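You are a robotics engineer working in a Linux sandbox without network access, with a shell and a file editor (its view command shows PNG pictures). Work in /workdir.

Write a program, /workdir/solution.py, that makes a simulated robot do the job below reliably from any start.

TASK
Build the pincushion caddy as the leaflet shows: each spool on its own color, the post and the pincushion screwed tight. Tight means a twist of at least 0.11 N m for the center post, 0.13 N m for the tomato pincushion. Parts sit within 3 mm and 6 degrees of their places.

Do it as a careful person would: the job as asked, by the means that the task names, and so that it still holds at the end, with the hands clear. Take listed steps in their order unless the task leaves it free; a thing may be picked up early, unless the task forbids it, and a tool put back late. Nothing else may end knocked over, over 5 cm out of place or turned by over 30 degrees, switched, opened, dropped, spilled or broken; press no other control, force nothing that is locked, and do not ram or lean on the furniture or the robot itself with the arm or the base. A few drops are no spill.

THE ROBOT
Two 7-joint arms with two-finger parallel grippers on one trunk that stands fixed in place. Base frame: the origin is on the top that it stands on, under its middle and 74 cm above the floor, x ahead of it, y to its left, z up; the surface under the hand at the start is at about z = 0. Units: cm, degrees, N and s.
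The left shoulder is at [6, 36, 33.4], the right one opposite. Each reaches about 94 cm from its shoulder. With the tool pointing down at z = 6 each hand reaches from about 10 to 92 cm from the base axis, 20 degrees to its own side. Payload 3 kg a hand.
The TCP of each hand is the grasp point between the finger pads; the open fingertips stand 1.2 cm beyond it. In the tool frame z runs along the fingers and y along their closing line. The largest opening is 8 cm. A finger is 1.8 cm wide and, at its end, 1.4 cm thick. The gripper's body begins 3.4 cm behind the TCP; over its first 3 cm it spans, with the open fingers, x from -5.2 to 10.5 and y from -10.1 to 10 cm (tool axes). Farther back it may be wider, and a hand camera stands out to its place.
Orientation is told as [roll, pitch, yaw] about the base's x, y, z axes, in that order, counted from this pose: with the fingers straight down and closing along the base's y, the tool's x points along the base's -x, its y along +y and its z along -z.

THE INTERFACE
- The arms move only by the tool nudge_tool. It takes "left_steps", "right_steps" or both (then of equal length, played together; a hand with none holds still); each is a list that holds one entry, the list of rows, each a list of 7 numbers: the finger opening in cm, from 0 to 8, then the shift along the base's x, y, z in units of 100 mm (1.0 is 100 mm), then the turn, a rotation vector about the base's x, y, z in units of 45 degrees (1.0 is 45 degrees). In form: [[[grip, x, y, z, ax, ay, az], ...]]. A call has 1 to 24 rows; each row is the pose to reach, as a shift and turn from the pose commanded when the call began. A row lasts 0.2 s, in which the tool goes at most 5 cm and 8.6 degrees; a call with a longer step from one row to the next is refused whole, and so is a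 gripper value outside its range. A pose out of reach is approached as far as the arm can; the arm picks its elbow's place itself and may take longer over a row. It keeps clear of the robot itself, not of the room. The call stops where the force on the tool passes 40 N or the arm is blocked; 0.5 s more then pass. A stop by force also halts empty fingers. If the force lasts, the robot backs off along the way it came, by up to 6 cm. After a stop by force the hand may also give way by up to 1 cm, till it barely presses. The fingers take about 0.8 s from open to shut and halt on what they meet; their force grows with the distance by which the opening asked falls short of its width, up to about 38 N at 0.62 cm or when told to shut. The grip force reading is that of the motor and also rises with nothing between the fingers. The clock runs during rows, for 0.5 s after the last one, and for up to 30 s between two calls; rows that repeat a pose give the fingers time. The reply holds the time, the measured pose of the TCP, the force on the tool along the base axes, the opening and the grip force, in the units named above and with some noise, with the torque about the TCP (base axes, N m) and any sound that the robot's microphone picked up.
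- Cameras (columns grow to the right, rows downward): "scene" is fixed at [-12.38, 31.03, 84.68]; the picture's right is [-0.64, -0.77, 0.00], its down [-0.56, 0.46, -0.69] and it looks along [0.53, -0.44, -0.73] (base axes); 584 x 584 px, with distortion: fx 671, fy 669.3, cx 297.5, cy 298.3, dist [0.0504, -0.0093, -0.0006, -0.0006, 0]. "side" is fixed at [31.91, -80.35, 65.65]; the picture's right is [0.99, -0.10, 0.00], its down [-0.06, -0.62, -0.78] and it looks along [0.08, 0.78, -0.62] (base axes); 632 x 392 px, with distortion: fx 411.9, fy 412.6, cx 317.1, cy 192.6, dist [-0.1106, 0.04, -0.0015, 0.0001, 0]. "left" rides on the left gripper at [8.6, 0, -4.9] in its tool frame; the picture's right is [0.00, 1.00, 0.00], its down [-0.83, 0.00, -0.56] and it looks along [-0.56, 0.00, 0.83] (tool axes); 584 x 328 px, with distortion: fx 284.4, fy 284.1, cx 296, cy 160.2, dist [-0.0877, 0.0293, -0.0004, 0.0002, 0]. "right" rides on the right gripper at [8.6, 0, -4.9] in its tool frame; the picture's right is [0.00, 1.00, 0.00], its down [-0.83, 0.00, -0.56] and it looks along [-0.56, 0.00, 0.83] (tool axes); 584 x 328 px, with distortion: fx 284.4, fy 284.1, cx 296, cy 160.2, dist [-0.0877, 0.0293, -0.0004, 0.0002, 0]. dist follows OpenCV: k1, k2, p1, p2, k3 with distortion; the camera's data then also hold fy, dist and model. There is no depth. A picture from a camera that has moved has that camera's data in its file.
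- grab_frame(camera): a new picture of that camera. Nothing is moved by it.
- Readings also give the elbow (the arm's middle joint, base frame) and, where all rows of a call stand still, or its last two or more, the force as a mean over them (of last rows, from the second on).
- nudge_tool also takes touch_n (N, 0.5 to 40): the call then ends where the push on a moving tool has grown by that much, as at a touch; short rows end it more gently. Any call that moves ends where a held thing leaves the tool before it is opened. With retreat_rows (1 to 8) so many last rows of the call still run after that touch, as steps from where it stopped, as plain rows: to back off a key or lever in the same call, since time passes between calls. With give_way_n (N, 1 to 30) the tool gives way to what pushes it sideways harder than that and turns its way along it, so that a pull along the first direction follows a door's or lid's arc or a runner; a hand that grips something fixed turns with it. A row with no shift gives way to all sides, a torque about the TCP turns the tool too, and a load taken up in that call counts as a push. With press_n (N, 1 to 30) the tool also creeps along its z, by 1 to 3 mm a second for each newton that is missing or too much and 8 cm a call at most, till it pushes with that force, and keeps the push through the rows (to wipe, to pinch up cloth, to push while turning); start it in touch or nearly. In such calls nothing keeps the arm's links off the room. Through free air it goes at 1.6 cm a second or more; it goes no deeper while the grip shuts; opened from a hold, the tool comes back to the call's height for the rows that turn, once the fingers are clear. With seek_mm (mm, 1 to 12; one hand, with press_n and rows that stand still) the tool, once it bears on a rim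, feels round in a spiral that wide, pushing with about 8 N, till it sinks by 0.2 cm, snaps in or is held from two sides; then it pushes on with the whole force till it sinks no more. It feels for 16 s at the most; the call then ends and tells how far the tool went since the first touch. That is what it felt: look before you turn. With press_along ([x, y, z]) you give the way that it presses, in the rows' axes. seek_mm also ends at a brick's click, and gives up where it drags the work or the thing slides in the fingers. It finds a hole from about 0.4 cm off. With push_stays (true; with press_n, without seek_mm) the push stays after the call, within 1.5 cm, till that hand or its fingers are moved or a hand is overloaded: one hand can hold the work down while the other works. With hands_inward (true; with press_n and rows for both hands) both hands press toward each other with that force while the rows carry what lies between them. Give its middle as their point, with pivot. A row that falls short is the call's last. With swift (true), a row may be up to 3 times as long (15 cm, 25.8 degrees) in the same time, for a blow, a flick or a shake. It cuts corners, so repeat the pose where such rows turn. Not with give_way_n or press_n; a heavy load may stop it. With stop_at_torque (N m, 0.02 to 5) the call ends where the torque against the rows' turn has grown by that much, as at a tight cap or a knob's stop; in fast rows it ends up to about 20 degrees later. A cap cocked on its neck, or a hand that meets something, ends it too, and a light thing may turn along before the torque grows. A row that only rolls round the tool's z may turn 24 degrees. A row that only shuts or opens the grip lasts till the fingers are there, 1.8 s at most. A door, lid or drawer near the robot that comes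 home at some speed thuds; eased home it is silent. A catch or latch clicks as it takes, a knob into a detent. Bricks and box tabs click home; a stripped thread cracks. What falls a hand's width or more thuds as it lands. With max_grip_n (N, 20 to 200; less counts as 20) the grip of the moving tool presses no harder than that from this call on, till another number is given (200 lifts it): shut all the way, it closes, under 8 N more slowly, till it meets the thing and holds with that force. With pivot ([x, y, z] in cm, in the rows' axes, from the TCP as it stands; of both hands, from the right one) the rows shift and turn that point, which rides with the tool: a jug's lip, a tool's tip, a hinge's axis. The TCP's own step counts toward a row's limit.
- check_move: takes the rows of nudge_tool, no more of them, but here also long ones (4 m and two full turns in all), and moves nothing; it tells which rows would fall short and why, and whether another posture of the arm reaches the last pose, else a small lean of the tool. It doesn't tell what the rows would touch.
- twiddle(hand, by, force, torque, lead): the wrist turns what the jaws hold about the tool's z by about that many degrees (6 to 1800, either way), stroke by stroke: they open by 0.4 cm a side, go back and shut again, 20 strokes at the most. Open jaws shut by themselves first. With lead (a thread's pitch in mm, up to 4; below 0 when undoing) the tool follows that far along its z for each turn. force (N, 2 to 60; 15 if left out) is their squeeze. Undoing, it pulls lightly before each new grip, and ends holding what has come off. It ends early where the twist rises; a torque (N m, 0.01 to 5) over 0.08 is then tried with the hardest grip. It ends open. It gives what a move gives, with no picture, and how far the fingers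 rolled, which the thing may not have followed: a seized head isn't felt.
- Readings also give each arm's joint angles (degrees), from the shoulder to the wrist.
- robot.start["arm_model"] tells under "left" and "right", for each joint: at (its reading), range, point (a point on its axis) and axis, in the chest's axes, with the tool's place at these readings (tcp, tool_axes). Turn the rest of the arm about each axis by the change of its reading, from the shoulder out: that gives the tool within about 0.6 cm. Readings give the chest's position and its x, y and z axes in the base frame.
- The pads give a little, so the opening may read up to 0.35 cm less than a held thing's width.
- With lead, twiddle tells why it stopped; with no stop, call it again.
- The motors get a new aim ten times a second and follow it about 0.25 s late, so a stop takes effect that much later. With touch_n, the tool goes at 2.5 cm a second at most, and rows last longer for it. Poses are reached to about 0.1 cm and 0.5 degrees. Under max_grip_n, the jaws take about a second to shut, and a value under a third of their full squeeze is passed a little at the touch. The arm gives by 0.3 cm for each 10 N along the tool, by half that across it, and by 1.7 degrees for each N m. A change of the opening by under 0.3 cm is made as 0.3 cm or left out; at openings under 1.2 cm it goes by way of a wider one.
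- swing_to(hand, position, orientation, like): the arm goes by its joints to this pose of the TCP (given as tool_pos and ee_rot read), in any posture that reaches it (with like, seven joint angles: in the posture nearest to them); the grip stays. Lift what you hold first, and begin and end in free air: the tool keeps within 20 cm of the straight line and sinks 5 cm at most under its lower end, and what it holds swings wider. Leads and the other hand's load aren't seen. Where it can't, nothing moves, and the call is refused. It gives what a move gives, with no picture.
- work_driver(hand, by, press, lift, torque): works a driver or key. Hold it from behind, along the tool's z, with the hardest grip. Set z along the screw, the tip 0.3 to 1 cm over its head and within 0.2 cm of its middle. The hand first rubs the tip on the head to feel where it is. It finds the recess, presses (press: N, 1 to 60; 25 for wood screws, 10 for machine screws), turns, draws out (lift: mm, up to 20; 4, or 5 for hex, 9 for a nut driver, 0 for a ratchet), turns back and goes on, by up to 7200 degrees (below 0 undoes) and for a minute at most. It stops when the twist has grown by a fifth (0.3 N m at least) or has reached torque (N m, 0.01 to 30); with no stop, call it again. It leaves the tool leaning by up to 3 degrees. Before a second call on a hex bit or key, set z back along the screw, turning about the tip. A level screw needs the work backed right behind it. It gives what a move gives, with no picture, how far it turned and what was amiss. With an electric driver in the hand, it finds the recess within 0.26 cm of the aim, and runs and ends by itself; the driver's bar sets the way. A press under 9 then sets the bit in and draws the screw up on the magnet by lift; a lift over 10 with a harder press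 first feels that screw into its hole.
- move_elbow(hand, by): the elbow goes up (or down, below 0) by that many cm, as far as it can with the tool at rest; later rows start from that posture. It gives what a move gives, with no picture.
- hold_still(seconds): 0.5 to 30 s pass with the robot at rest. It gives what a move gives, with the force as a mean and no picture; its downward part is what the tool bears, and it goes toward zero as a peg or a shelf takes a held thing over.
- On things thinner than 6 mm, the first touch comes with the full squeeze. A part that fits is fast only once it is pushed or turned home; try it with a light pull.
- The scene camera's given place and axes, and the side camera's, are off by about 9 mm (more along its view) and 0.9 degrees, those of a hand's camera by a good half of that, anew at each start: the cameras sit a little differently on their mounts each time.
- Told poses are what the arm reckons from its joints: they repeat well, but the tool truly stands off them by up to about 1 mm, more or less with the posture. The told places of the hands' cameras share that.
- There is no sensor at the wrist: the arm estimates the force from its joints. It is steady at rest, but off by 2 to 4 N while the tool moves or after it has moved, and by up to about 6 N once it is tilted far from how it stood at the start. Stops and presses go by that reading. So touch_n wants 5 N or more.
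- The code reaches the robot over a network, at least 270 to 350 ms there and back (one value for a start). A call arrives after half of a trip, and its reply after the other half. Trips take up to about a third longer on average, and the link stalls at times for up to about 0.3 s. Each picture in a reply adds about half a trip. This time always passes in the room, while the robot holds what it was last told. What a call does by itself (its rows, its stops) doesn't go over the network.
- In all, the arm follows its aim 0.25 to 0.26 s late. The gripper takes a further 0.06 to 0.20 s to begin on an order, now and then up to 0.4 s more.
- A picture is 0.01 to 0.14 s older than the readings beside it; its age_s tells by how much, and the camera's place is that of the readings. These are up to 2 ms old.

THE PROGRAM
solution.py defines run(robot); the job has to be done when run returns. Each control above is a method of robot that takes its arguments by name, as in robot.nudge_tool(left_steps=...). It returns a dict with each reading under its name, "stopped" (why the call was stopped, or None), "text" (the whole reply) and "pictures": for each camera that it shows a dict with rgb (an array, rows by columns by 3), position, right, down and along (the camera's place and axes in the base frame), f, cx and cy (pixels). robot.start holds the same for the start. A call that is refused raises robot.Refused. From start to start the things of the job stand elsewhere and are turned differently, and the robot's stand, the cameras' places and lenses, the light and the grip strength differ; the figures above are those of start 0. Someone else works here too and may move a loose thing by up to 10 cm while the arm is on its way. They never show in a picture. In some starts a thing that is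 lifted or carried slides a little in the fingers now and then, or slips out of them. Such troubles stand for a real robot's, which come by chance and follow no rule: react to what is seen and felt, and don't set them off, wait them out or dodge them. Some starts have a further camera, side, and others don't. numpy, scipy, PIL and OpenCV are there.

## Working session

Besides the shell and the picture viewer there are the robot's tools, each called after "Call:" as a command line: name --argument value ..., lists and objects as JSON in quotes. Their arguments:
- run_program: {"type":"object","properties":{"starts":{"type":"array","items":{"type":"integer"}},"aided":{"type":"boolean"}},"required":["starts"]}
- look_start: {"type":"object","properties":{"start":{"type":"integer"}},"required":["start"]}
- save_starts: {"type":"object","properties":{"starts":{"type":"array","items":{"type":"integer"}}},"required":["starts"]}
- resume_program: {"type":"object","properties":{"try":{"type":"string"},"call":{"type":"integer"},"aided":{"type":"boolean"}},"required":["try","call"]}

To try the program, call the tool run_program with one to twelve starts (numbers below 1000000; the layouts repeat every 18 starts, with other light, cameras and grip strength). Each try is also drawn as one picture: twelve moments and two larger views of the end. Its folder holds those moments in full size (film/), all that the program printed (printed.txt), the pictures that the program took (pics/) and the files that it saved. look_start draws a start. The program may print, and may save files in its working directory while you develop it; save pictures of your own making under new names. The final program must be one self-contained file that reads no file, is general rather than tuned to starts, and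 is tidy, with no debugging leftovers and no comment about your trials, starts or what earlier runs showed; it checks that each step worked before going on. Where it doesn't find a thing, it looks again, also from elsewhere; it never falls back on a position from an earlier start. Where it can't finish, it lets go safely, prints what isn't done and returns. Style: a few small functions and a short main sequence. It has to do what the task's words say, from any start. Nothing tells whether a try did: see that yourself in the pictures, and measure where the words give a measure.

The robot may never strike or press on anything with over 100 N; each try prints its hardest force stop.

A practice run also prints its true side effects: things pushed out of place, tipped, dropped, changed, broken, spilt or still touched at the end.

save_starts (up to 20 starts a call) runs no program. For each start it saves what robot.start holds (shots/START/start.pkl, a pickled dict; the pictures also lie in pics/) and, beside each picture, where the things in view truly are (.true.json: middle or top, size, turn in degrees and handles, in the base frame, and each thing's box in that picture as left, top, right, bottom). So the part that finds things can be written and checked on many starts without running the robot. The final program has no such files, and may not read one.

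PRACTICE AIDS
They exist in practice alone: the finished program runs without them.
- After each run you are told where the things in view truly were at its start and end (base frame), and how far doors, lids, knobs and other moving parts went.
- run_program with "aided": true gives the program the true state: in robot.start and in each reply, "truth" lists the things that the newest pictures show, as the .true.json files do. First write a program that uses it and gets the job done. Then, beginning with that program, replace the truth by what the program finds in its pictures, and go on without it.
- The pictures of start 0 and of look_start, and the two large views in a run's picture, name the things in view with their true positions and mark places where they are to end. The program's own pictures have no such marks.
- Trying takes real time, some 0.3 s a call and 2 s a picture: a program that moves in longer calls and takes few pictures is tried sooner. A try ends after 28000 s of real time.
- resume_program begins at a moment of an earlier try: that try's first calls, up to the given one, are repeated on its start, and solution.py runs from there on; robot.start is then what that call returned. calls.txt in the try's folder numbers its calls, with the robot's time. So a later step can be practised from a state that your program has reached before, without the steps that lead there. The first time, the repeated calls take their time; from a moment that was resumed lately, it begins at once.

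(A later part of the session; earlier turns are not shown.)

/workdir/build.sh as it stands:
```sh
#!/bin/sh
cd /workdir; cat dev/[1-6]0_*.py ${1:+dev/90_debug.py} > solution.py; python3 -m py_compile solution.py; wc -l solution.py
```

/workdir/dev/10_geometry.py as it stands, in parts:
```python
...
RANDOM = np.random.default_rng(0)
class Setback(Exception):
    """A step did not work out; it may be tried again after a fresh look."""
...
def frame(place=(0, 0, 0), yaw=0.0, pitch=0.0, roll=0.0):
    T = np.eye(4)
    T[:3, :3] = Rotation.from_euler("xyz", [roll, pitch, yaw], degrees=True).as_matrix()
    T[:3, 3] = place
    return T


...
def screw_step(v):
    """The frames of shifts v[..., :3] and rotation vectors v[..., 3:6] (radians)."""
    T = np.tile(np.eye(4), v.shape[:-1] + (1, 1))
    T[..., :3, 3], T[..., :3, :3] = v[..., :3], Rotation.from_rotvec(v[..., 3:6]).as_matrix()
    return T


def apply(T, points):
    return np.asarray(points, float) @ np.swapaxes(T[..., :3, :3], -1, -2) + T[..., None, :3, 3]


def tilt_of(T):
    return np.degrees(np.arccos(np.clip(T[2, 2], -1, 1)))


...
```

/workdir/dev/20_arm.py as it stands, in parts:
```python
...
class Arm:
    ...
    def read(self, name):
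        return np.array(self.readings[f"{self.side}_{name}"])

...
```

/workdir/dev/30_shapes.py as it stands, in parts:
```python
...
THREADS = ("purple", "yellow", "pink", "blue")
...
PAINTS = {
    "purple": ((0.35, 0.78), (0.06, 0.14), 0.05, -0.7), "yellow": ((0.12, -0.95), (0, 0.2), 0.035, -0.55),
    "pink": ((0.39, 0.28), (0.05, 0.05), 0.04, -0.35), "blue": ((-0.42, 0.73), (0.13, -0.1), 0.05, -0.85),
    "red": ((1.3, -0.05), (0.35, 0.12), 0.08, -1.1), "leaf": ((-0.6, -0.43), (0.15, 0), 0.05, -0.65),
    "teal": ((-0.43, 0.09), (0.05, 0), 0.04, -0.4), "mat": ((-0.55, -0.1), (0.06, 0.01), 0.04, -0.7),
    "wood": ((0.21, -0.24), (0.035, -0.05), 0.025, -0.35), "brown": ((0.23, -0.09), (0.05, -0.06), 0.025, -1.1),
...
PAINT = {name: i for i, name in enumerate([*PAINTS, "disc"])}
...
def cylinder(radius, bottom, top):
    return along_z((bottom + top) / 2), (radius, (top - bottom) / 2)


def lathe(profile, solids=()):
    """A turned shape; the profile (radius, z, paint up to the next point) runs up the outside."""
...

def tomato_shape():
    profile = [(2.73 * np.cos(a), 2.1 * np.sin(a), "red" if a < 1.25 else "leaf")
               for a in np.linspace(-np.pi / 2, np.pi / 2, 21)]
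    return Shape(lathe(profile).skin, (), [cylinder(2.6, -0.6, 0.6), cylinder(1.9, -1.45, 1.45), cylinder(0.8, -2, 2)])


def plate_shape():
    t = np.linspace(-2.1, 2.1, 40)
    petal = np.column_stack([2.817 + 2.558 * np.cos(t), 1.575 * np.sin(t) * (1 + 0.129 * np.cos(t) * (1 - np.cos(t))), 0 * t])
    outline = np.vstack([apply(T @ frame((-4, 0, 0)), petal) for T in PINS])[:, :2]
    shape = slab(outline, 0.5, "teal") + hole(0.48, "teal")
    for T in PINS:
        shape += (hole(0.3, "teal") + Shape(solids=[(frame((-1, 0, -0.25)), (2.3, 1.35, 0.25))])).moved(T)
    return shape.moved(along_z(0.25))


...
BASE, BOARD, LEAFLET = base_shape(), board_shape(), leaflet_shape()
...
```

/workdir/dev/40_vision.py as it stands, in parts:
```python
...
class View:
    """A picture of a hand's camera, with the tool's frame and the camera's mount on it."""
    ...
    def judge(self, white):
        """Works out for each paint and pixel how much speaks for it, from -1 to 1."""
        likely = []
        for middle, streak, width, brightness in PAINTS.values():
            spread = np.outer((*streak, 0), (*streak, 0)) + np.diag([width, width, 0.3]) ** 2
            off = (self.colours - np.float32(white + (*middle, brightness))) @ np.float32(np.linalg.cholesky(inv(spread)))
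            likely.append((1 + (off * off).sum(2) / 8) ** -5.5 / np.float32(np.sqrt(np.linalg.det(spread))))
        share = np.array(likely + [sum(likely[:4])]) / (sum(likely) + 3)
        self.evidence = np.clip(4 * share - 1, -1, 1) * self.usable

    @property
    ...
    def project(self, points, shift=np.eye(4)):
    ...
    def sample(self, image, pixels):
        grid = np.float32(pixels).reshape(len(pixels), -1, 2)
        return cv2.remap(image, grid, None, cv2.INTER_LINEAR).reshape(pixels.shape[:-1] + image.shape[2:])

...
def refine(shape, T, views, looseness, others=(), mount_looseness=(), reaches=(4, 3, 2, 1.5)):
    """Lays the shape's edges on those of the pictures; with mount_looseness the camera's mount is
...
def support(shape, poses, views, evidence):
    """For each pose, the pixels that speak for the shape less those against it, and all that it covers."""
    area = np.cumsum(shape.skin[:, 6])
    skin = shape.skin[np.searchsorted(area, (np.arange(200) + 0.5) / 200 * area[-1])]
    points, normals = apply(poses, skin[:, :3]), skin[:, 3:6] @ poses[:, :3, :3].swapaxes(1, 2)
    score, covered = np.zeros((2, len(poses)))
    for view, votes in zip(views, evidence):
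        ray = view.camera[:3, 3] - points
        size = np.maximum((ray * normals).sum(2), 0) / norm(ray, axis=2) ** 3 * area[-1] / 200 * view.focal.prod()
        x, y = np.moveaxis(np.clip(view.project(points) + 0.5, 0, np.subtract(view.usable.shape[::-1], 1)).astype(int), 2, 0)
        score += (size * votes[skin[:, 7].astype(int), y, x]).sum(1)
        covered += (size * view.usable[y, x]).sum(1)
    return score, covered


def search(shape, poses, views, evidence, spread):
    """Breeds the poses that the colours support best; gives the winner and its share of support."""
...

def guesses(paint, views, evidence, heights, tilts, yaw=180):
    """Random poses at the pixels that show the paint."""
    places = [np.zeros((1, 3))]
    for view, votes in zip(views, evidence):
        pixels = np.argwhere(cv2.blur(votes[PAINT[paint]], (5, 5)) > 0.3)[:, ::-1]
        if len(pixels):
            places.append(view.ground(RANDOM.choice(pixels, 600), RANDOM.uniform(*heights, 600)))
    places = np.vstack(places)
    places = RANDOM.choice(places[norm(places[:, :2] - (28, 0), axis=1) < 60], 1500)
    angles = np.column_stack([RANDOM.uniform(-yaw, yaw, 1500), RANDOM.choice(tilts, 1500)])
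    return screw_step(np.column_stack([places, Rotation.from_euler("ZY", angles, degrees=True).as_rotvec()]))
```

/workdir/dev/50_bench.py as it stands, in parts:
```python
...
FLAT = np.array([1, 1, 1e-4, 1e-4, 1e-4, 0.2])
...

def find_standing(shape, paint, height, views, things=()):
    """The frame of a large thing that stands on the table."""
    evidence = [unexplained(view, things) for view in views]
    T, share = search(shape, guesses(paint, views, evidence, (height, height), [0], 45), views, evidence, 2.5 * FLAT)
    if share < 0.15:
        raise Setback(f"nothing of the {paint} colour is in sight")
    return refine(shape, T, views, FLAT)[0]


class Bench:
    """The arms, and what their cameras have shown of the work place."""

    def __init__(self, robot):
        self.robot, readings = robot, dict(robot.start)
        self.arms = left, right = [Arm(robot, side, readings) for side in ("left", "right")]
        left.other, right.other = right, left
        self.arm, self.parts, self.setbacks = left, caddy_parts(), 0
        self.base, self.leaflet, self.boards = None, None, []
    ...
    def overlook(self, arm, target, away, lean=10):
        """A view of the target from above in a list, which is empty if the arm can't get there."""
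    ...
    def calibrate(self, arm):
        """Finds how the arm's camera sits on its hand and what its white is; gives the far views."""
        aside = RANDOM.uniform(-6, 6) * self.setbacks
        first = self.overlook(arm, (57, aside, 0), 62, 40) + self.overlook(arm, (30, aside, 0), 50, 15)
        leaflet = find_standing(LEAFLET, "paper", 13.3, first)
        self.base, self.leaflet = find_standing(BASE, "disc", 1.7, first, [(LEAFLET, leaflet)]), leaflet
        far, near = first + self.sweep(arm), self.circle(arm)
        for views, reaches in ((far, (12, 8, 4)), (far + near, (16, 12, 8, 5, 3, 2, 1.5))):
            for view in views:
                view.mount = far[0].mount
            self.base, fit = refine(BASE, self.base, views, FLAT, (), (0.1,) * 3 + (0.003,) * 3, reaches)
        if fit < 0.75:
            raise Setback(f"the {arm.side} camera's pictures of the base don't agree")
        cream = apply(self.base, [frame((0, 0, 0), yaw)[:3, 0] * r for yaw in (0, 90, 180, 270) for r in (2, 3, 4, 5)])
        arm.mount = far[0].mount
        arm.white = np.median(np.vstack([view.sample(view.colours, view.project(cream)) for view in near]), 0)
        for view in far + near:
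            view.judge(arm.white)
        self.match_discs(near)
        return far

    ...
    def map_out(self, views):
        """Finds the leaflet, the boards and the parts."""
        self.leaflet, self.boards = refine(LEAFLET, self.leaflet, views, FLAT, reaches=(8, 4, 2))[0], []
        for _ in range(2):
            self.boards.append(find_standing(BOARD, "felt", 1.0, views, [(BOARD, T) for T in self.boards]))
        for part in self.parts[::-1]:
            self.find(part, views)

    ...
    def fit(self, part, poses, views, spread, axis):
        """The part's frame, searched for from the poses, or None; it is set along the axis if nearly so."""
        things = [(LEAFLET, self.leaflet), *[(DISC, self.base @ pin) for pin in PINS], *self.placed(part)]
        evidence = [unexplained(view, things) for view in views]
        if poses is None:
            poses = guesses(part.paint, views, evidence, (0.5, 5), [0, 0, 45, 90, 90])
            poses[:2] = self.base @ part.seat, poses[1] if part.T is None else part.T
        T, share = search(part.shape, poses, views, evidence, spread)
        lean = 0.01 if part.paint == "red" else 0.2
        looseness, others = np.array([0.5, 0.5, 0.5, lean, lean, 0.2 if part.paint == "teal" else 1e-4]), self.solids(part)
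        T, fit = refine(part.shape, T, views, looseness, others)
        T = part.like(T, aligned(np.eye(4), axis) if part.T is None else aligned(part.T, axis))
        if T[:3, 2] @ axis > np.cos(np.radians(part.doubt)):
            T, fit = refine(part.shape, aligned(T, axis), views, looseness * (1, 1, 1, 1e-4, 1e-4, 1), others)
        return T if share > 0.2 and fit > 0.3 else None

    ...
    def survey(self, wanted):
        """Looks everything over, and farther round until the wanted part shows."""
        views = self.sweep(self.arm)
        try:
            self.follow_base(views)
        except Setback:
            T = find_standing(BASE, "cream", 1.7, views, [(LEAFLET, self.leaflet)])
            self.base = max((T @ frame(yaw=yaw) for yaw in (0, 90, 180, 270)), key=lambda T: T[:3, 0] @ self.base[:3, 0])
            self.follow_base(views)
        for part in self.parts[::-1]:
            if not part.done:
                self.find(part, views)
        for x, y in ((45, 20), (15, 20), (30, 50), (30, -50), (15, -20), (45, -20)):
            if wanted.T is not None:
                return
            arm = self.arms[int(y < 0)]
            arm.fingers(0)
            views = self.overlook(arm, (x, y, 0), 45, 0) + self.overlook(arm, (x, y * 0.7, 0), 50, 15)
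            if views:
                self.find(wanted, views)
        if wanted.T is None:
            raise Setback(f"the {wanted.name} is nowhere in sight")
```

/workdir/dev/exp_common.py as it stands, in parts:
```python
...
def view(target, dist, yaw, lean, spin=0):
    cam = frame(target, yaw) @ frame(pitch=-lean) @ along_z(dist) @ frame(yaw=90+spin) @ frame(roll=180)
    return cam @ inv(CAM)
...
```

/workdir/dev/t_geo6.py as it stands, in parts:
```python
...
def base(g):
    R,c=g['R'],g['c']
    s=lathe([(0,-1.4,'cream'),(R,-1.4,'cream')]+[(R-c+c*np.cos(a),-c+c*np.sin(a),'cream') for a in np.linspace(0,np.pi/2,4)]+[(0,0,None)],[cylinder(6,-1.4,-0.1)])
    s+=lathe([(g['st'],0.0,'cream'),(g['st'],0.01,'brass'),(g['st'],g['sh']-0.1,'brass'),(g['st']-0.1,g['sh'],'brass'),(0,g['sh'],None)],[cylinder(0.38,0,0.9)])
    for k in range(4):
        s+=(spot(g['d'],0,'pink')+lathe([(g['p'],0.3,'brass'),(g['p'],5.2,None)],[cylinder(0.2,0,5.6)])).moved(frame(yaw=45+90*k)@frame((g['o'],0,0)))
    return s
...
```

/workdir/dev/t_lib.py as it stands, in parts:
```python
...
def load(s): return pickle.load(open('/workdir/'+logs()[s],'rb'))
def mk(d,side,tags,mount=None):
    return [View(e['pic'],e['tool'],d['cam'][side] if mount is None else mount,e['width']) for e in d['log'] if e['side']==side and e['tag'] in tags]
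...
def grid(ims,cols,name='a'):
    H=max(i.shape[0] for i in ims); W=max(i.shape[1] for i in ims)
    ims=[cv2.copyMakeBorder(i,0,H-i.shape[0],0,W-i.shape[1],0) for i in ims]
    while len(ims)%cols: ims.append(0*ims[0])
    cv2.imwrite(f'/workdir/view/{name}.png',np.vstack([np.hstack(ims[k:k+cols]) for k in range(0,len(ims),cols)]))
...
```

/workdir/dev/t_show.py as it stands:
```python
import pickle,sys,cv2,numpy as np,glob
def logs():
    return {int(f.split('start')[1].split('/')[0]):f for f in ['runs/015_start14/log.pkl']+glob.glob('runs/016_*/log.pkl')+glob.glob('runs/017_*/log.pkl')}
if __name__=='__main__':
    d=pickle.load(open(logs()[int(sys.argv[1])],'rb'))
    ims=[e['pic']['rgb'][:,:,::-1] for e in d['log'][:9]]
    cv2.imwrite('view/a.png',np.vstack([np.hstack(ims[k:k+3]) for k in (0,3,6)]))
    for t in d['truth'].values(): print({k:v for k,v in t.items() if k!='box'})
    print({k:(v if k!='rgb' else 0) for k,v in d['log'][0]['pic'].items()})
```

View /workdir/view/a.png

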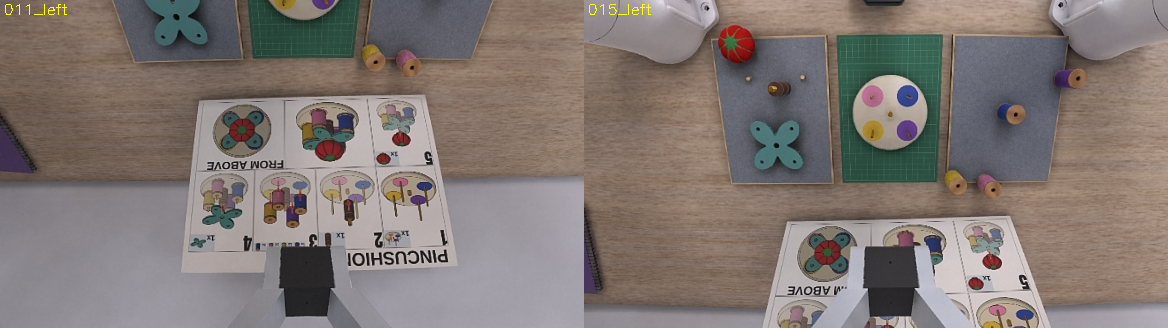

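```bash
cd /workdir; python3 - <<'E'
p='dev/50_bench.py'; s=open(p).read()
a=s.index('def find_standing'); b=s.index('class Bench')
s=s[:a]+'''def find_standing(name, shape, around, within, views):
    """The frame of a large thing that stands on the table somewhere around a place."""
    poses = frame(around) @ screw_step(RANDOM.uniform(-1, 1, (2000, 6)) * (within, within, 0, 0, 0, np.pi / 4))
    T, share = search(shape, poses, views, [view.evidence for view in views], 2 * FLAT)
    if share < 0.1:
        raise Setback(f"the {name} isn't in sight")
    return refine(shape, T, views, FLAT)[0]


'''+s[b:]
s=s.replace('''        first = self.overlook(arm, (57, aside, 0), 62, 40) + self.overlook(arm, (30, aside, 0), 50, 15)
        leaflet = find_standing(LEAFLET, "paper", 13.3, first)
        self.base, self.leaflet = find_standing(BASE, "disc", 1.7, first, [(LEAFLET, leaflet)]), leaflet
''','''        first = self.overlook(arm, (30, aside, 0), 50, 15) + self.overlook(arm, (40, aside, 0), 50)
        self.base = find_standing("base", BASE, (28, aside, 1.7), 18, first)
        self.leaflet = find_standing("leaflet", LEAFLET, self.base[:3, 3] + (30, 0, 11.6), 14, first)
''')
s=s.replace('''        self.leaflet, self.boards = refine(LEAFLET, self.leaflet, views, FLAT, reaches=(8, 4, 2))[0], []
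        for _ in range(2):
            self.boards.append(find_standing(BOARD, "felt", 1.0, views, [(BOARD, T) for T in self.boards]))
''','''        self.leaflet = find_standing("leaflet", LEAFLET, self.leaflet[:3, 3], 8, views)
        self.boards = [find_standing("board", BOARD, self.base[:3, 3] + (0, y, -0.7), 12, views) for y in (-20, 20)]
''')
s=s.replace('''find_standing(BASE, "cream", 1.7, views, [(LEAFLET, self.leaflet)])''','''find_standing("base", BASE, self.base[:3, 3], 12, views)''')
s=s.replace("guesses(part.paint, views, evidence, (0.5, 5), [0, 0, 45, 90, 90])","guesses(part.paint, views, evidence)")
open(p,'w').write(s)
p='dev/40_vision.py'; s=open(p).read()
s=s.replace("def guesses(paint, views, evidence, heights, tilts, yaw=180):","def guesses(paint, views, evidence):").replace("RANDOM.uniform(*heights, 600)","RANDOM.uniform(0.5, 5, 600)").replace("RANDOM.uniform(-yaw, yaw, 1500), RANDOM.choice(tilts, 1500)","RANDOM.uniform(-180, 180, 1500), RANDOM.choice([0, 0, 0, 45, 90, 90, 90, 135], 1500)")
open(p,'w').write(s)
E
cat > dev/t_off.py <<'E'
# offline: the calibration and mapping on the dataset
import sys,pickle,time
sys.path.insert(0,'/workdir/dev')
from t_show import logs
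for f in ('10_geometry','20_arm','30_shapes','40_vision','50_bench','60_work'): exec(open(f'/workdir/dev/{f}.py').read())
np.set_printoptions(suppress=True,precision=2,linewidth=190)
def pose6(T): return np.r_[T[:3,3],Rotation.from_matrix(T[:3,:3]).as_rotvec(degrees=True)]
cal=pickle.load(open('/workdir/dev/cal.pkl','rb'))
class Rb: start=pickle.load(open('/workdir/shots/13/start.pkl','rb'))
def offline(s,side,exag=1):
    d=pickle.load(open('/workdir/'+logs()[s],'rb')); b=Bench(Rb); arm=b.arms[side=='right']; b.arm=arm
    B,m=cal[s,side]; e=inv(m)@d['cam'][side]; arm.mount=m@screw_step(exag*np.r_[e[:3,3],Rotation.from_matrix(e[:3,:3]).as_rotvec()])
    def vs(tag):
        out=[View(e['pic'],e['tool'],arm.mount,e['width']) for e in d['log'] if e['side']==side and e['tag']==tag]
        for v in out: v.judge(np.median(v.colours,(0,1))-(*PAINTS['table'][0],-0.2))
        return out
    firsts=[vs('first'),[]]
    b.overlook=lambda *a: firsts.pop(0); b.sweep=lambda a: vs('survey'); b.circle=lambda a: vs('cal')[1:]
    return d,b,arm,B,m
if __name__=='__main__':
  for s in sorted(logs())[int(sys.argv[1])::2]:
    for side in ('left','right'):
        t0=time.time(); d,b,arm,B,m=offline(s,side,float(sys.argv[2])); seen={}
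        for e in d['log']:
            for t in e['truth']: seen[(t['name'],tuple(t['centre']))]=t
        try: far=b.calibrate(arm); b.map_out(far)
        except Setback as e: print(s,side,'SETBACK',e); continue
        t=d['truth']['caddy leaflet']
        out=f"{s} {side[0]} {np.abs(pose6(inv(m)@arm.mount)).max():.2f} leaf {pose6(inv(frame(t['centre'],t['yaw']+90))@b.leaflet)[[0,1,5]].round(1)} boards "
        for T in b.boards: out+=f"{min(np.abs(pose6(inv(frame(c,t['yaw']+90))@T)[[0,1,5]]).max() for (n,c),t in seen.items() if 'board' in n):.1f} "
        out+=''.join(str(int(np.degrees(np.arctan2(*(b.base@p.seat-b.base)[1::-1,3]))//90%4)) for p in b.parts[1:5])+' '
        for p in b.parts:
            if p.T is None: out+=f'{p.name} NONE '; continue
            tn=p.name.split()[-1]; (n,c),t=min(((k,t) for k,t in seen.items() if tn in k[0]),key=lambda kt:norm(kt[0][1]-p.T[:3,3]))
            out+=f"| {p.name[:3]} {norm(c-p.T[:3,3]):.1f}/{min(abs(tilt_of(p.T)-t['tilt']),abs(180-tilt_of(p.T)-t['tilt'])):.0f}"
        print(out,round(time.time()-t0),flush=True)
E
export OMP_NUM_THREADS=1 OPENBLAS_NUM_THREADS=1; (python3 dev/t_off.py 0 1 > /tmp/o0 & python3 dev/t_off.py 1 2 > /tmp/o1; wait); cat /tmp/o0; echo; cat /tmp/o1
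```

```text
0 l 0.01 leaf [ 0.   0.1 -0.2] boards 0.1 2.0 0321 | cen 0.3/2| pur 0.2/0| yel 0.1/0| pin 0.1/0| blu 0.1/0| pet 0.1/0| pin 0.1/0 22
0 r 0.02 leaf [-0.1 -0.3 -0.2] boards 0.2 1.4 0321 | cen 0.2/1| pur 0.1/0| yel 0.1/0| pin 0.1/0| blu 0.1/0| pet 0.2/0| pin 0.1/0 23
2 l 0.01 leaf [13.8  7.7 37.1] boards 1.4 0.1 0321 | cen 0.1/0| pur 0.1/0| yel 0.0/0| pin 0.1/0| blu 0.1/0| pet 0.1/0| pin 0.3/0 24
2 r 0.03 leaf [ 7.4  4.  36.8] boards 1.1 0.1 0321 | cen 0.2/0| pur 0.1/0| yel 0.2/7| pin 0.1/0| blu 0.1/0| pet 0.1/0| pin 0.1/0 17
5 l 0.02 leaf [-0.1 -0.2  0.2] boards 1.2 1.6 0321 | cen 0.1/0| pur 0.0/2| yel 0.1/0| pin 0.1/0| blu 0.0/0| pet 0.1/0| pin 0.1/0 21
5 r 0.03 leaf [10.3  7.6 20.4] boards 1.2 2.1 0321 | cen 0.1/0| pur 0.0/1| yel 0.2/0| pin 0.1/0| blu 0.0/0| pet 0.1/0| pin 0.1/0 16
14 l 0.02 leaf [-0.1 -0.5  0. ] boards 0.4 0.1 0321 | cen 0.1/2| pur 0.2/6| yel 0.1/0| pin 0.4/2| blu 0.1/0| pet 0.1/0| pin 0.1/1 21
14 r 0.01 leaf [-0.1 -0.2 -0.1] boards 0.4 0.0 0321 | cen 0.1/2| pur 0.4/5| yel 0.0/0| pin 0.5/5| blu 0.0/0| pet 0.0/0| pin 0.3/2 22
25 l 0.02 leaf [-0.  -0.3 -0.5] boards 0.3 1.1 0321 | cen 0.1/4| pur 0.1/0| yel 0.0/0| pin 0.1/0| blu 0.1/0| pet 0.2/0| pin 0.2/0 26
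25 r 0.01 leaf [-0.1 -0.5 -0.5] boards 1.0 2.1 0321 | cen 0.1/1| pur 0.2/0| yel 0.0/0| pin 0.2/0| blu 0.1/0| pet 0.1/0| pin 0.3/0 31
Traceback (most recent call last):
  File "/workdir/dev/t_off.py", line 26, in <module>
    try: far=b.calibrate(arm); b.map_out(far)
                               ~~~~~~~~~^^^^^
  File "<string>", line 123, in map_out
  File "<string>", line 151, in find
  File "<string>", line 146, in fit
  File "<string>", line 125, in refine
  File "<string>", line 92, in edges
  File "<string>", line 87, in outline
  File "<string>", line 63, in sample
ValueError: cannot reshape array of size 0 into shape (0,newaxis,2)
Traceback (most recent call last):
  File "/workdir/dev/t_off.py", line 26, in <module>
    try: far=b.calibrate(arm); b.map_out(far)
                               ~~~~~~~~~^^^^^
  File "<string>", line 123, in map_out
  File "<string>", line 151, in find
  File "<string>", line 143, in fit
  File "<string>", line 125, in refine
  File "<string>", line 92, in edges
  File "<string>", line 87, in outline
  File "<string>", line 63, in sample
ValueError: cannot reshape array of size 0 into shape (0,newaxis,2)
```

```bash
cd /workdir; cat > dev/t_ev.py <<'E'
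exec(open('/workdir/dev/t_lib.py').read())
cal=pickle.load(open('/workdir/dev/cal.pkl','rb')); ims=[]
pal=dict(purple=(200,0,130),yellow=(0,255,255),pink=(200,130,255),blue=(255,60,0),red=(0,0,255),leaf=(0,255,0),teal=(160,170,0),mat=(0,110,0),wood=(0,140,255),brown=(30,60,130),brass=(0,160,160),dark=(0,70,200),cream=(170,220,240),paper=(255,255,255),felt=(140,140,140),table=(120,90,60))
for a in sys.argv[1:]:
    s,side,k=a.split(','); s=int(s); side=dict(l='left',r='right')[side]
    d=load(s); B,m=cal[s,side]; v=mk(d,side,['first','survey'],m)[int(k)]
    cr=apply(B,[(r*np.cos(a),r*np.sin(a),0) for a in np.arange(4)*np.pi/2 for r in (2,3,4,5)])
    v.judge(np.median(np.vstack([x.sample(x.colours,x.project(cr)) for x in mk(d,side,['cal'],m)]),0))
    e=v.evidence[:len(PAINTS)]; im=np.uint8([pal[k] for k in PAINTS])[e.argmax(0)]; im[e.max(0)<=0]=0
    ims+=[cv2.resize(x,None,fx=1.5,fy=1.5,interpolation=cv2.INTER_NEAREST) for x in (v.rgb[:,:,::-1],im)]
grid(ims,2)
E
python3 dev/t_ev.py 2,r,0 25,r,2 14,l,2
```

```text
(no output)
```

View /workdir/view/a.png

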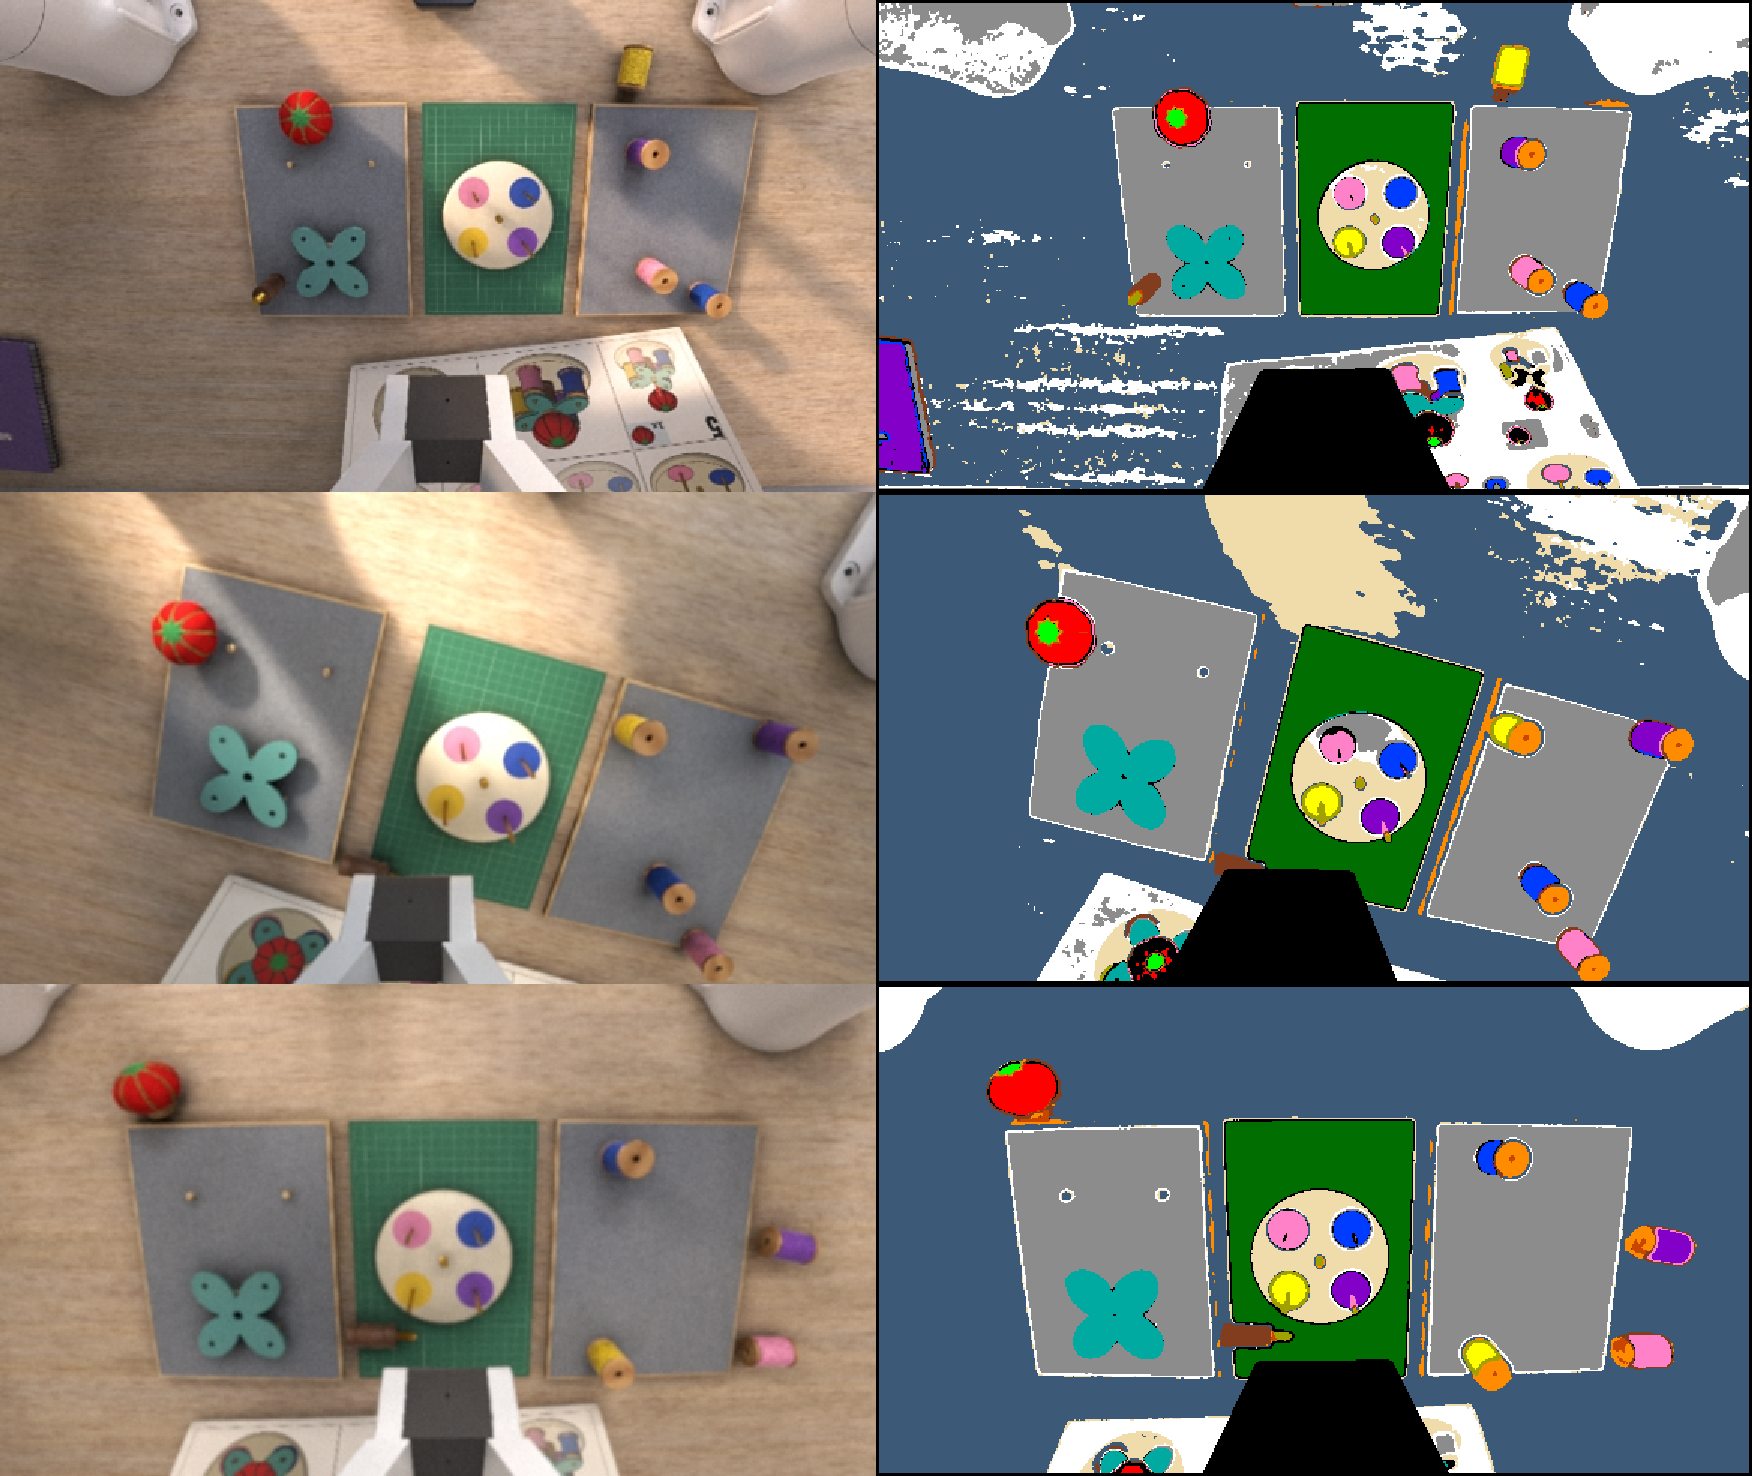

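```bash
cd /workdir; python3 - <<'E'
p='dev/40_vision.py'; s=open(p).read()
s=s.replace('''        share = np.array(likely + [sum(likely[:4])]) / (sum(likely) + 3)
        self.evidence = np.clip(4 * share - 1, -1, 1) * self.usable
''','''        share = np.array(likely + [sum(likely[:len(THREADS)])]) / (sum(likely) + 3)
        share[PAINT["wood"]] += share[PAINT["dark"]]
        evidence = np.clip(4 * share - 1, -1, 1)
        for large in (PAINT["paper"], PAINT["felt"]):
            evidence[large] = share[large] - share[PAINT["table"]]
        self.evidence = evidence * self.usable
''')
s=s.replace("(np.arange(200) + 0.5) / 200 * area[-1]","(np.arange(200) + np.arange(200) * 0.618 % 1) / 200 * area[-1]")
open(p,'w').write(s)
p='dev/30_shapes.py'; s=open(p).read()
a=s.index('def tomato_shape'); b=s.index('def plate_shape')
s=s[:a]+'''def tomato_shape():
    shape = lathe([(2.73 * np.cos(a), 2.1 * np.sin(a), "red") for a in np.linspace(-np.pi / 2, np.pi / 2, 21)],
                  [cylinder(2.6, -0.6, 0.6), cylinder(1.9, -1.45, 1.45), cylinder(0.8, -2, 2)])
    shape.skin[shape.skin[:, 2] > 2, 7] = PAINT["leaf"]
    return shape


'''+s[b:]
open(p,'w').write(s)
E
export OMP_NUM_THREADS=1 OPENBLAS_NUM_THREADS=1; (python3 dev/t_off.py 0 1 > /tmp/o0 & python3 dev/t_off.py 1 2 > /tmp/o1; wait); cat /tmp/o0; echo; cat /tmp/o1
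```

```text
0 l 0.01 leaf [ 0.   0.6 -0.2] boards 0.1 0.0 0321 | cen 0.3/2| pur 0.1/0| yel 0.1/0| pin 0.1/0| blu 0.1/0| pet 0.1/0| pin 0.2/0 25
0 r 0.02 leaf [-0.1 -0.3 -0.2] boards 0.1 0.1 0321 | cen 0.2/1| pur 0.1/0| yel 0.1/0| pin 0.1/0| blu 0.1/0| pet 0.2/0| pin 0.1/0 26
2 l 0.01 leaf [ 0.   2.1 -0.2] boards 0.1 0.1 0321 | cen 0.1/0| pur 0.1/0| yel 0.1/2| pin 0.1/0| blu 0.1/0| pet 0.1/0| pin 0.2/0 23
2 r 0.03 leaf [-0.   2.8 -0.3] boards 0.0 0.1 0321 | cen 0.2/0| pur 0.1/0| yel 0.2/6| pin 0.1/0| blu 0.1/0| pet 0.1/0| pin 0.1/0 23
5 l 0.02 leaf [-0.1  0.7  0.1] boards 0.3 0.1 0321 | cen 0.1/0| pur 0.0/2| yel 0.2/0| pin 0.1/0| blu 0.0/0| pet 0.1/0| pin 0.1/0 21
5 r 0.03 leaf [-0.  -0.2  0.1] boards 0.3 0.0 0321 | cen 0.1/0| pur 0.1/1| yel 0.2/0| pin 0.1/0| blu 0.0/0| pet 0.1/0| pin 0.1/0 18
14 l 0.02 leaf [-0.1  0.3  0.1] boards 0.1 0.1 0321 | cen 0.1/2| pur 0.2/6| yel 0.1/0| pin 0.4/2| blu 0.1/0| pet 0.1/0| pin 0.1/1 24
14 r 0.01 leaf [-0.1 -0.2 -0.1] boards 0.1 0.0 0321 | cen 0.1/2| pur 0.3/5| yel 0.0/0| pin 0.5/5| blu 0.0/0| pet 0.0/0| pin 0.4/4 23
25 l 0.03 leaf [-0.  -0.4 -0.6] boards 0.2 0.0 0321 | cen 0.3/1| pur 0.1/0| yel 0.1/0| pin 0.1/0| blu 0.1/0| pet 0.2/0| pin 0.1/0 32
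25 r 0.01 leaf [-0.1 -0.5 -0.5] boards 0.3 0.1 0321 | cen 0.1/1| pur 0.2/0| yel 0.0/0| pin 0.2/0| blu 0.1/0| pet 0.1/0| pin 0.3/0 34
27 l 0.03 leaf [-0.1  0.3 -0.1] boards 0.2 0.1 0321 | cen 0.1/0| pur 0.1/0| yel 0.1/0| pin 0.1/0| blu 0.1/0| pet 0.2/0| pin 0.2/0 35
27 r 0.03 leaf [-0.2  1.4  0. ] boards 0.2 0.1 0321 | cen 0.1/0| pur 0.2/0| yel 0.1/0| pin 0.1/0| blu 0.2/0| pet 0.1/0| pin 0.1/0 31
29 l 0.03 leaf [-0.1  0.4 -0.5] boards 0.1 0.2 0321 | cen 0.8/15| pur 0.1/0| yel 0.2/0| pin 0.2/0| blu 0.1/0| pet 0.3/0| pin 0.2/0 22
29 r 0.02 leaf [-0.2  0.3 -0.2] boards 0.1 0.1 0321 | cen 0.7/15| pur 0.2/2| yel 0.1/0| pin 0.1/0| blu 0.2/0| pet 0.0/0| pin 0.3/0 21
31 l 0.03 leaf [ 0.  -0.4 -0. ] boards 0.5 0.1 0321 | cen 0.1/0| pur 0.1/1| yel 0.2/0| pin 0.1/0| blu 0.1/0| pet 0.2/0| pin 0.2/0 27
31 r 0.03 leaf [-0.1 -0.4 -0.1] boards 0.5 0.1 0321 | cen 0.1/0| pur 0.1/2| yel 0.1/0| pin 0.0/0| blu 0.3/0| pet 0.1/0| pin 0.1/0 28
34 l 0.01 leaf [-0.1  0.3 -0.2] boards 0.1 0.1 0321 | cen 0.0/0| pur 0.1/1| yel 0.1/0| pin 0.3/5| blu 0.0/0| pet 0.1/0| pin 0.1/0 21
34 r 0.01 leaf [-0.1  0.4 -0.1] boards 0.1 0.2 0321 | cen 0.1/0| pur 0.2/6| yel 0.2/0| pin 0.8/3| blu 0.2/0| pet 0.0/0| pin 0.3/0 21
37 l 0.01 leaf [-0.1  0.3 -0.5] boards 0.1 0.1 0321 | cen 0.2/1| pur 0.4/10| yel 0.1/0| pin 0.1/0| blu 0.0/0| pet 0.1/0| pin 0.2/0 22
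37 r 0.03 leaf [-0.1 -0.5 -0.5] boards 0.0 0.1 0321 | cen 0.1/0| pur 0.1/0| yel 0.8/23| pin 0.2/4| blu 0.1/0| pet 0.0/0| pin 0.2/0 28

1 l 0.02 leaf [-0.1  0.3 -0.4] boards 0.0 0.1 0321 | cen 0.1/0| pur 0.0/0| yel 0.0/0| pin 0.7/1| blu 0.0/0| pet 0.1/0| pin 0.3/0 27
1 r 0.01 leaf [-0.1 -0.6 -0.5] boards 0.0 0.1 0321 | cen 0.1/1| pur 0.1/0| yel 0.1/0| pin 0.3/3| blu 0.2/0| pet 0.1/0| pin 0.2/0 27
3 l 0.02 leaf [-0.1  2.9 -0. ] boards 0.1 0.0 0321 | cen 0.0/0| pur 0.2/0| yel 0.1/0| pin 0.1/0| blu 0.1/0| pet 0.0/0| pin 0.1/0 23
3 r 0.01 leaf [-0.1 -0.3  0.2] boards 0.0 0.1 0321 | cen 0.2/0| pur 0.2/0| yel 0.1/0| pin 0.1/0| blu 0.1/0| pet 0.1/0| pin 0.1/0 21
6 l 0.03 leaf [-0.1  2.5  0.4] boards 0.1 0.3 0321 | cen 0.1/0| pur 0.1/0| yel 0.2/0| pin 0.2/0| blu 0.3/6| pet 0.0/0| pin 0.1/6 22
6 r 0.01 leaf [-0.   0.8  0.2] boards 0.1 0.2 0321 | cen 0.1/0| pur 0.1/1| yel 0.1/0| pin 0.1/0| blu 1.0/3| pet 0.1/0| pin 0.2/1 19
22 l 0.01 leaf [-0.   0.6  0.1] boards 0.3 0.1 0321 | cen 0.2/0| pur 0.1/0| yel 0.1/0| pin 0.1/0| blu 0.1/0| pet 0.1/0| pin 0.1/0 26
22 r 0.01 leaf [-0.  -0.2  0. ] boards 0.4 0.1 0321 | cen 0.1/0| pur 0.0/0| yel 0.1/0| pin 0.1/0| blu 0.1/0| pet 0.1/0| pin 0.1/0 24
26 l 0.02 leaf [-0.   0.5  0.3] boards 0.4 0.1 0321 | cen 0.1/0| pur 0.1/2| yel 0.0/0| pin 0.1/3| blu 0.1/0| pet 0.1/0| pin 0.2/0 32
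26 r 0.01 leaf [-0.2  0.6  0.3] boards 0.3 0.1 0321 | cen 0.1/0| pur 0.5/3| yel 0.1/0| pin 0.1/0| blu 0.2/0| pet 0.1/0| pin 0.1/0 30
28 l 0.02 leaf [-1.1  0.2  5.6] boards 0.1 0.3 0321 | cen 0.2/5| pur 0.1/0| yel 0.1/1| pin 0.1/0| blu 0.1/1| pet 0.1/0| pin 0.2/0 33
28 r 0.01 leaf [-0.  -0.6 -0.3] boards 0.1 0.3 0321 | cen 0.2/2| pur 0.3/0| yel 0.1/4| pin 0.1/0| blu 0.1/3| pet 0.1/0| pin 0.1/4 30
30 l 0.01 leaf [-0.  -0.4 -0.2] boards 0.2 0.1 0321 | cen 0.1/0| pur 0.1/0| yel 0.1/0| pin 0.2/3| blu 0.1/0| pet 0.1/0| pin 0.3/0 21
30 r 0.02 leaf [ 0.  -0.5 -0.2] boards 0.2 0.1 0321 | cen 0.2/0| pur 0.1/0| yel 0.1/0| pin 0.1/2| blu 0.2/0| pet 0.2/0| pin 0.1/0 20
33 l 0.03 leaf [ 0.  -0.5  0.1] boards 0.1 0.1 0321 | cen 0.1/0| pur 0.1/0| yel 0.1/0| pin 0.1/0| blu 0.1/0| pet 0.1/0| pin 0.2/0 28
33 r 0.01 leaf [-0.1 -0.5 -0. ] boards 0.1 0.1 0321 | cen 0.1/1| pur 0.0/0| yel 0.1/0| pin 0.0/0| blu 0.1/0| pet 0.1/0| pin 0.1/0 26
35 l 0.04 leaf [-0.   0.4  0.2] boards 0.1 0.0 0321 | cen 0.1/0| pur 0.1/0| yel 0.1/0| pin 0.1/0| blu 0.1/1| pet 0.1/0| pin 0.0/0 22
35 r 0.02 leaf [-0.  -0.3  0.4] boards 0.0 0.1 0321 | cen 0.1/0| pur 0.2/0| yel 0.4/0| pin 0.1/0| blu 0.1/1| pet 0.0/0| pin 0.4/0 21
```

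```bash
cd /workdir; sed -i "s/print('\\\\n' \* 3 + '.' \* 1500)/pass/" dev/90_debug.py; ./build.sh d
```

```text
1219 solution.py
```

Call:
run_program --starts '[3]' --aided true

```text
start 3: the program ran to its end; ended at 2559 s after 1480 calls; force stops 0; side effects: none; picture: runs/019_start3/film.png
truly, at the start (base frame, cm): silk spool middle [34.2, 17.9, 3.2], turned 76.0 degrees; silk spool middle [16.3, 29.5, 3.2], turned -117.0 degrees; silk spool middle [33.4, 12.0, 3.2], turned 162.0 degrees; silk spool middle [21.8, 20.3, 3.2], turned 121.0 degrees; petal plate middle [27.0, -18.0, 2.5], turned -90.0 degrees; center post middle [17.7, -16.3, 4.2], turned -132.0 degrees; tomato pincushion middle [10.9, -22.5, 3.1], turned -71.0 degrees; caddy leaflet middle [51.3, 2.9, 13.3], turned -89.0 degrees; caddy spool board middle [22.0, 20.5, 0.5], turned -90.0 degrees; caddy base middle [22.0, 1.0, 3.8], turned -90.0 degrees; caddy cutting mat middle [22.0, 1.0, 0.2], turned -90.0 degrees; notebook middle [48.5, -68.0, 0.7], turned -96.0 degrees
truly, at the end (base frame, cm): silk spool middle [34.2, 17.9, 3.2], turned 76.0 degrees; silk spool middle [16.3, 29.5, 3.2], turned -117.0 degrees; silk spool middle [33.4, 12.0, 3.2], turned 162.0 degrees; silk spool middle [21.8, 20.3, 3.2], turned 121.0 degrees; petal plate middle [27.0, -18.0, 2.5], turned -90.0 degrees; center post middle [21.8, 0.8, 4.9], turned -131.0 degrees; tomato pincushion middle [10.9, -22.5, 3.1], turned -71.0 degrees
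 0.96   
     base [21.91  0.94  1.73] yaw -9.1 fit 0.99
  [75 2009s] find center post [21.92  0.93  4.84] tilt 0.0 free 0.3 share 0.79 fit 0.83 err [0.02 0.03 0.06] true tilt 0  moved [-0.01  0.01  0.06]
     base [21.91  0.95  1.7 ] yaw -9.1 fit 0.98
  [76 2015s] find center post [21.84  0.99  4.95] tilt 0.0 free 0.4 share 0.78 fit 0.88 err [ 0.1  -0.02 -0.05] true tilt 0  moved [ 0.06 -0.05 -0.07]
     base [21.86  0.96  1.71] yaw -9.2 fit 0.96
90:-0.11 90:-0.06 90:-0.11 90:-0.12 90:-0.10 90:-0.07 90:-0.13 90:-0.06 90:-0.11 90:-0.14 90:-0.09 90:-0.09 90:0.04 90:-0.05 90:-0.07 90:-0.12 90:-0.09 90:-0.10 90:-0.06 90:-0.09 90:-0.10 90:0.03 90:-0.11 90:-0.06 90:-0.10 90:-0.06 90:-0.05 90:-0.07 90:-0.10 90:-0.14 90:-0.16 90:-0.16 90:-0.02 90:-0.12 90:-0.09 90:-0.12 90:-0.26 90:-0.11 Setback: the center post doesn't get tight.
     base [21.87  0.94  1.68] yaw -9.3 fit 0.99
  [77 2274s] find pincushion [ 10.86 -22.58   3.1 ] tilt 0.0 free 5.7 share 0.85 fit 0.93   
  [78 2274s] find petal plate [ 27.02 -18.06   2.35] tilt 0.0 free 0.4 share 0.98 fit 0.89   
  [79 2274s] find blue spool [21.82 20.31  3.21] tilt 0.0 free 2.5 share 0.76 fit 0.79   
  [80 2274s] find pink spool [34.29 17.95  3.13] tilt 0.0 free 2.0 share 0.86 fit 0.82   
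  [81 2274s] find yellow spool [33.42 12.01  3.19] tilt 0.0 free 1.3 share 0.79 fit 0.80   
  [82 2274s] find purple spool [16.31 29.52  3.34] tilt 0.0 free 4.8 share 0.80 fit 0.77   
  [83 2274s] find center post [21.87  0.92  4.85] tilt 0.0 free 0.4 share 0.56 fit 0.98   
     base [21.87  0.94  1.68] yaw -9.3 fit 0.99
  [84 2298s] find center post [21.86  0.92  4.88] tilt 0.0 free 0.3 share 0.87 fit 0.93 err [0.03 0.03 0.02] true tilt 0  moved [ 0.01 -0.01 -0.02]
     base [21.85  0.92  1.71] yaw -9.3 fit 0.98
  [85 2305s] find center post [21.81  0.93  4.98] tilt 0.0 free 0.3 share 0.84 fit 0.90 err [ 0.09  0.04 -0.08] true tilt 0  moved [ 0.04  0.01 -0.08]
     base [21.84  0.94  1.73] yaw -9.3 fit 0.93
90:-0.12 90:-0.13 90:-0.15 90:-0.04 90:0.04 90:-0.09 90:-0.11 90:-0.08 90:-0.12 90:-0.16 90:-0.12 90:-0.11 90:-0.10 90:-0.06 90:-0.02 90:-0.05 90:-0.06 90:-0.09 90:-0.08 90:-0.08 90:-0.10 90:0.00 90:-0.10 90:-0.10 90:0.01 90:-0.09 90:-0.12 90:-0.12 90:-0.09 90:-0.10 90:-0.11 90:-0.13 90:-0.15 90:-0.09 90:-0.14 90:-0.11 90:-0.09 90:-0.14 Setback: the center post doesn't get tight.
Stopped: too many setbacks. Not done: center post, purple spool, yellow spool, pink spool, blue spool, petal plate, pincushion
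cpu 193 robot 2559.1
```

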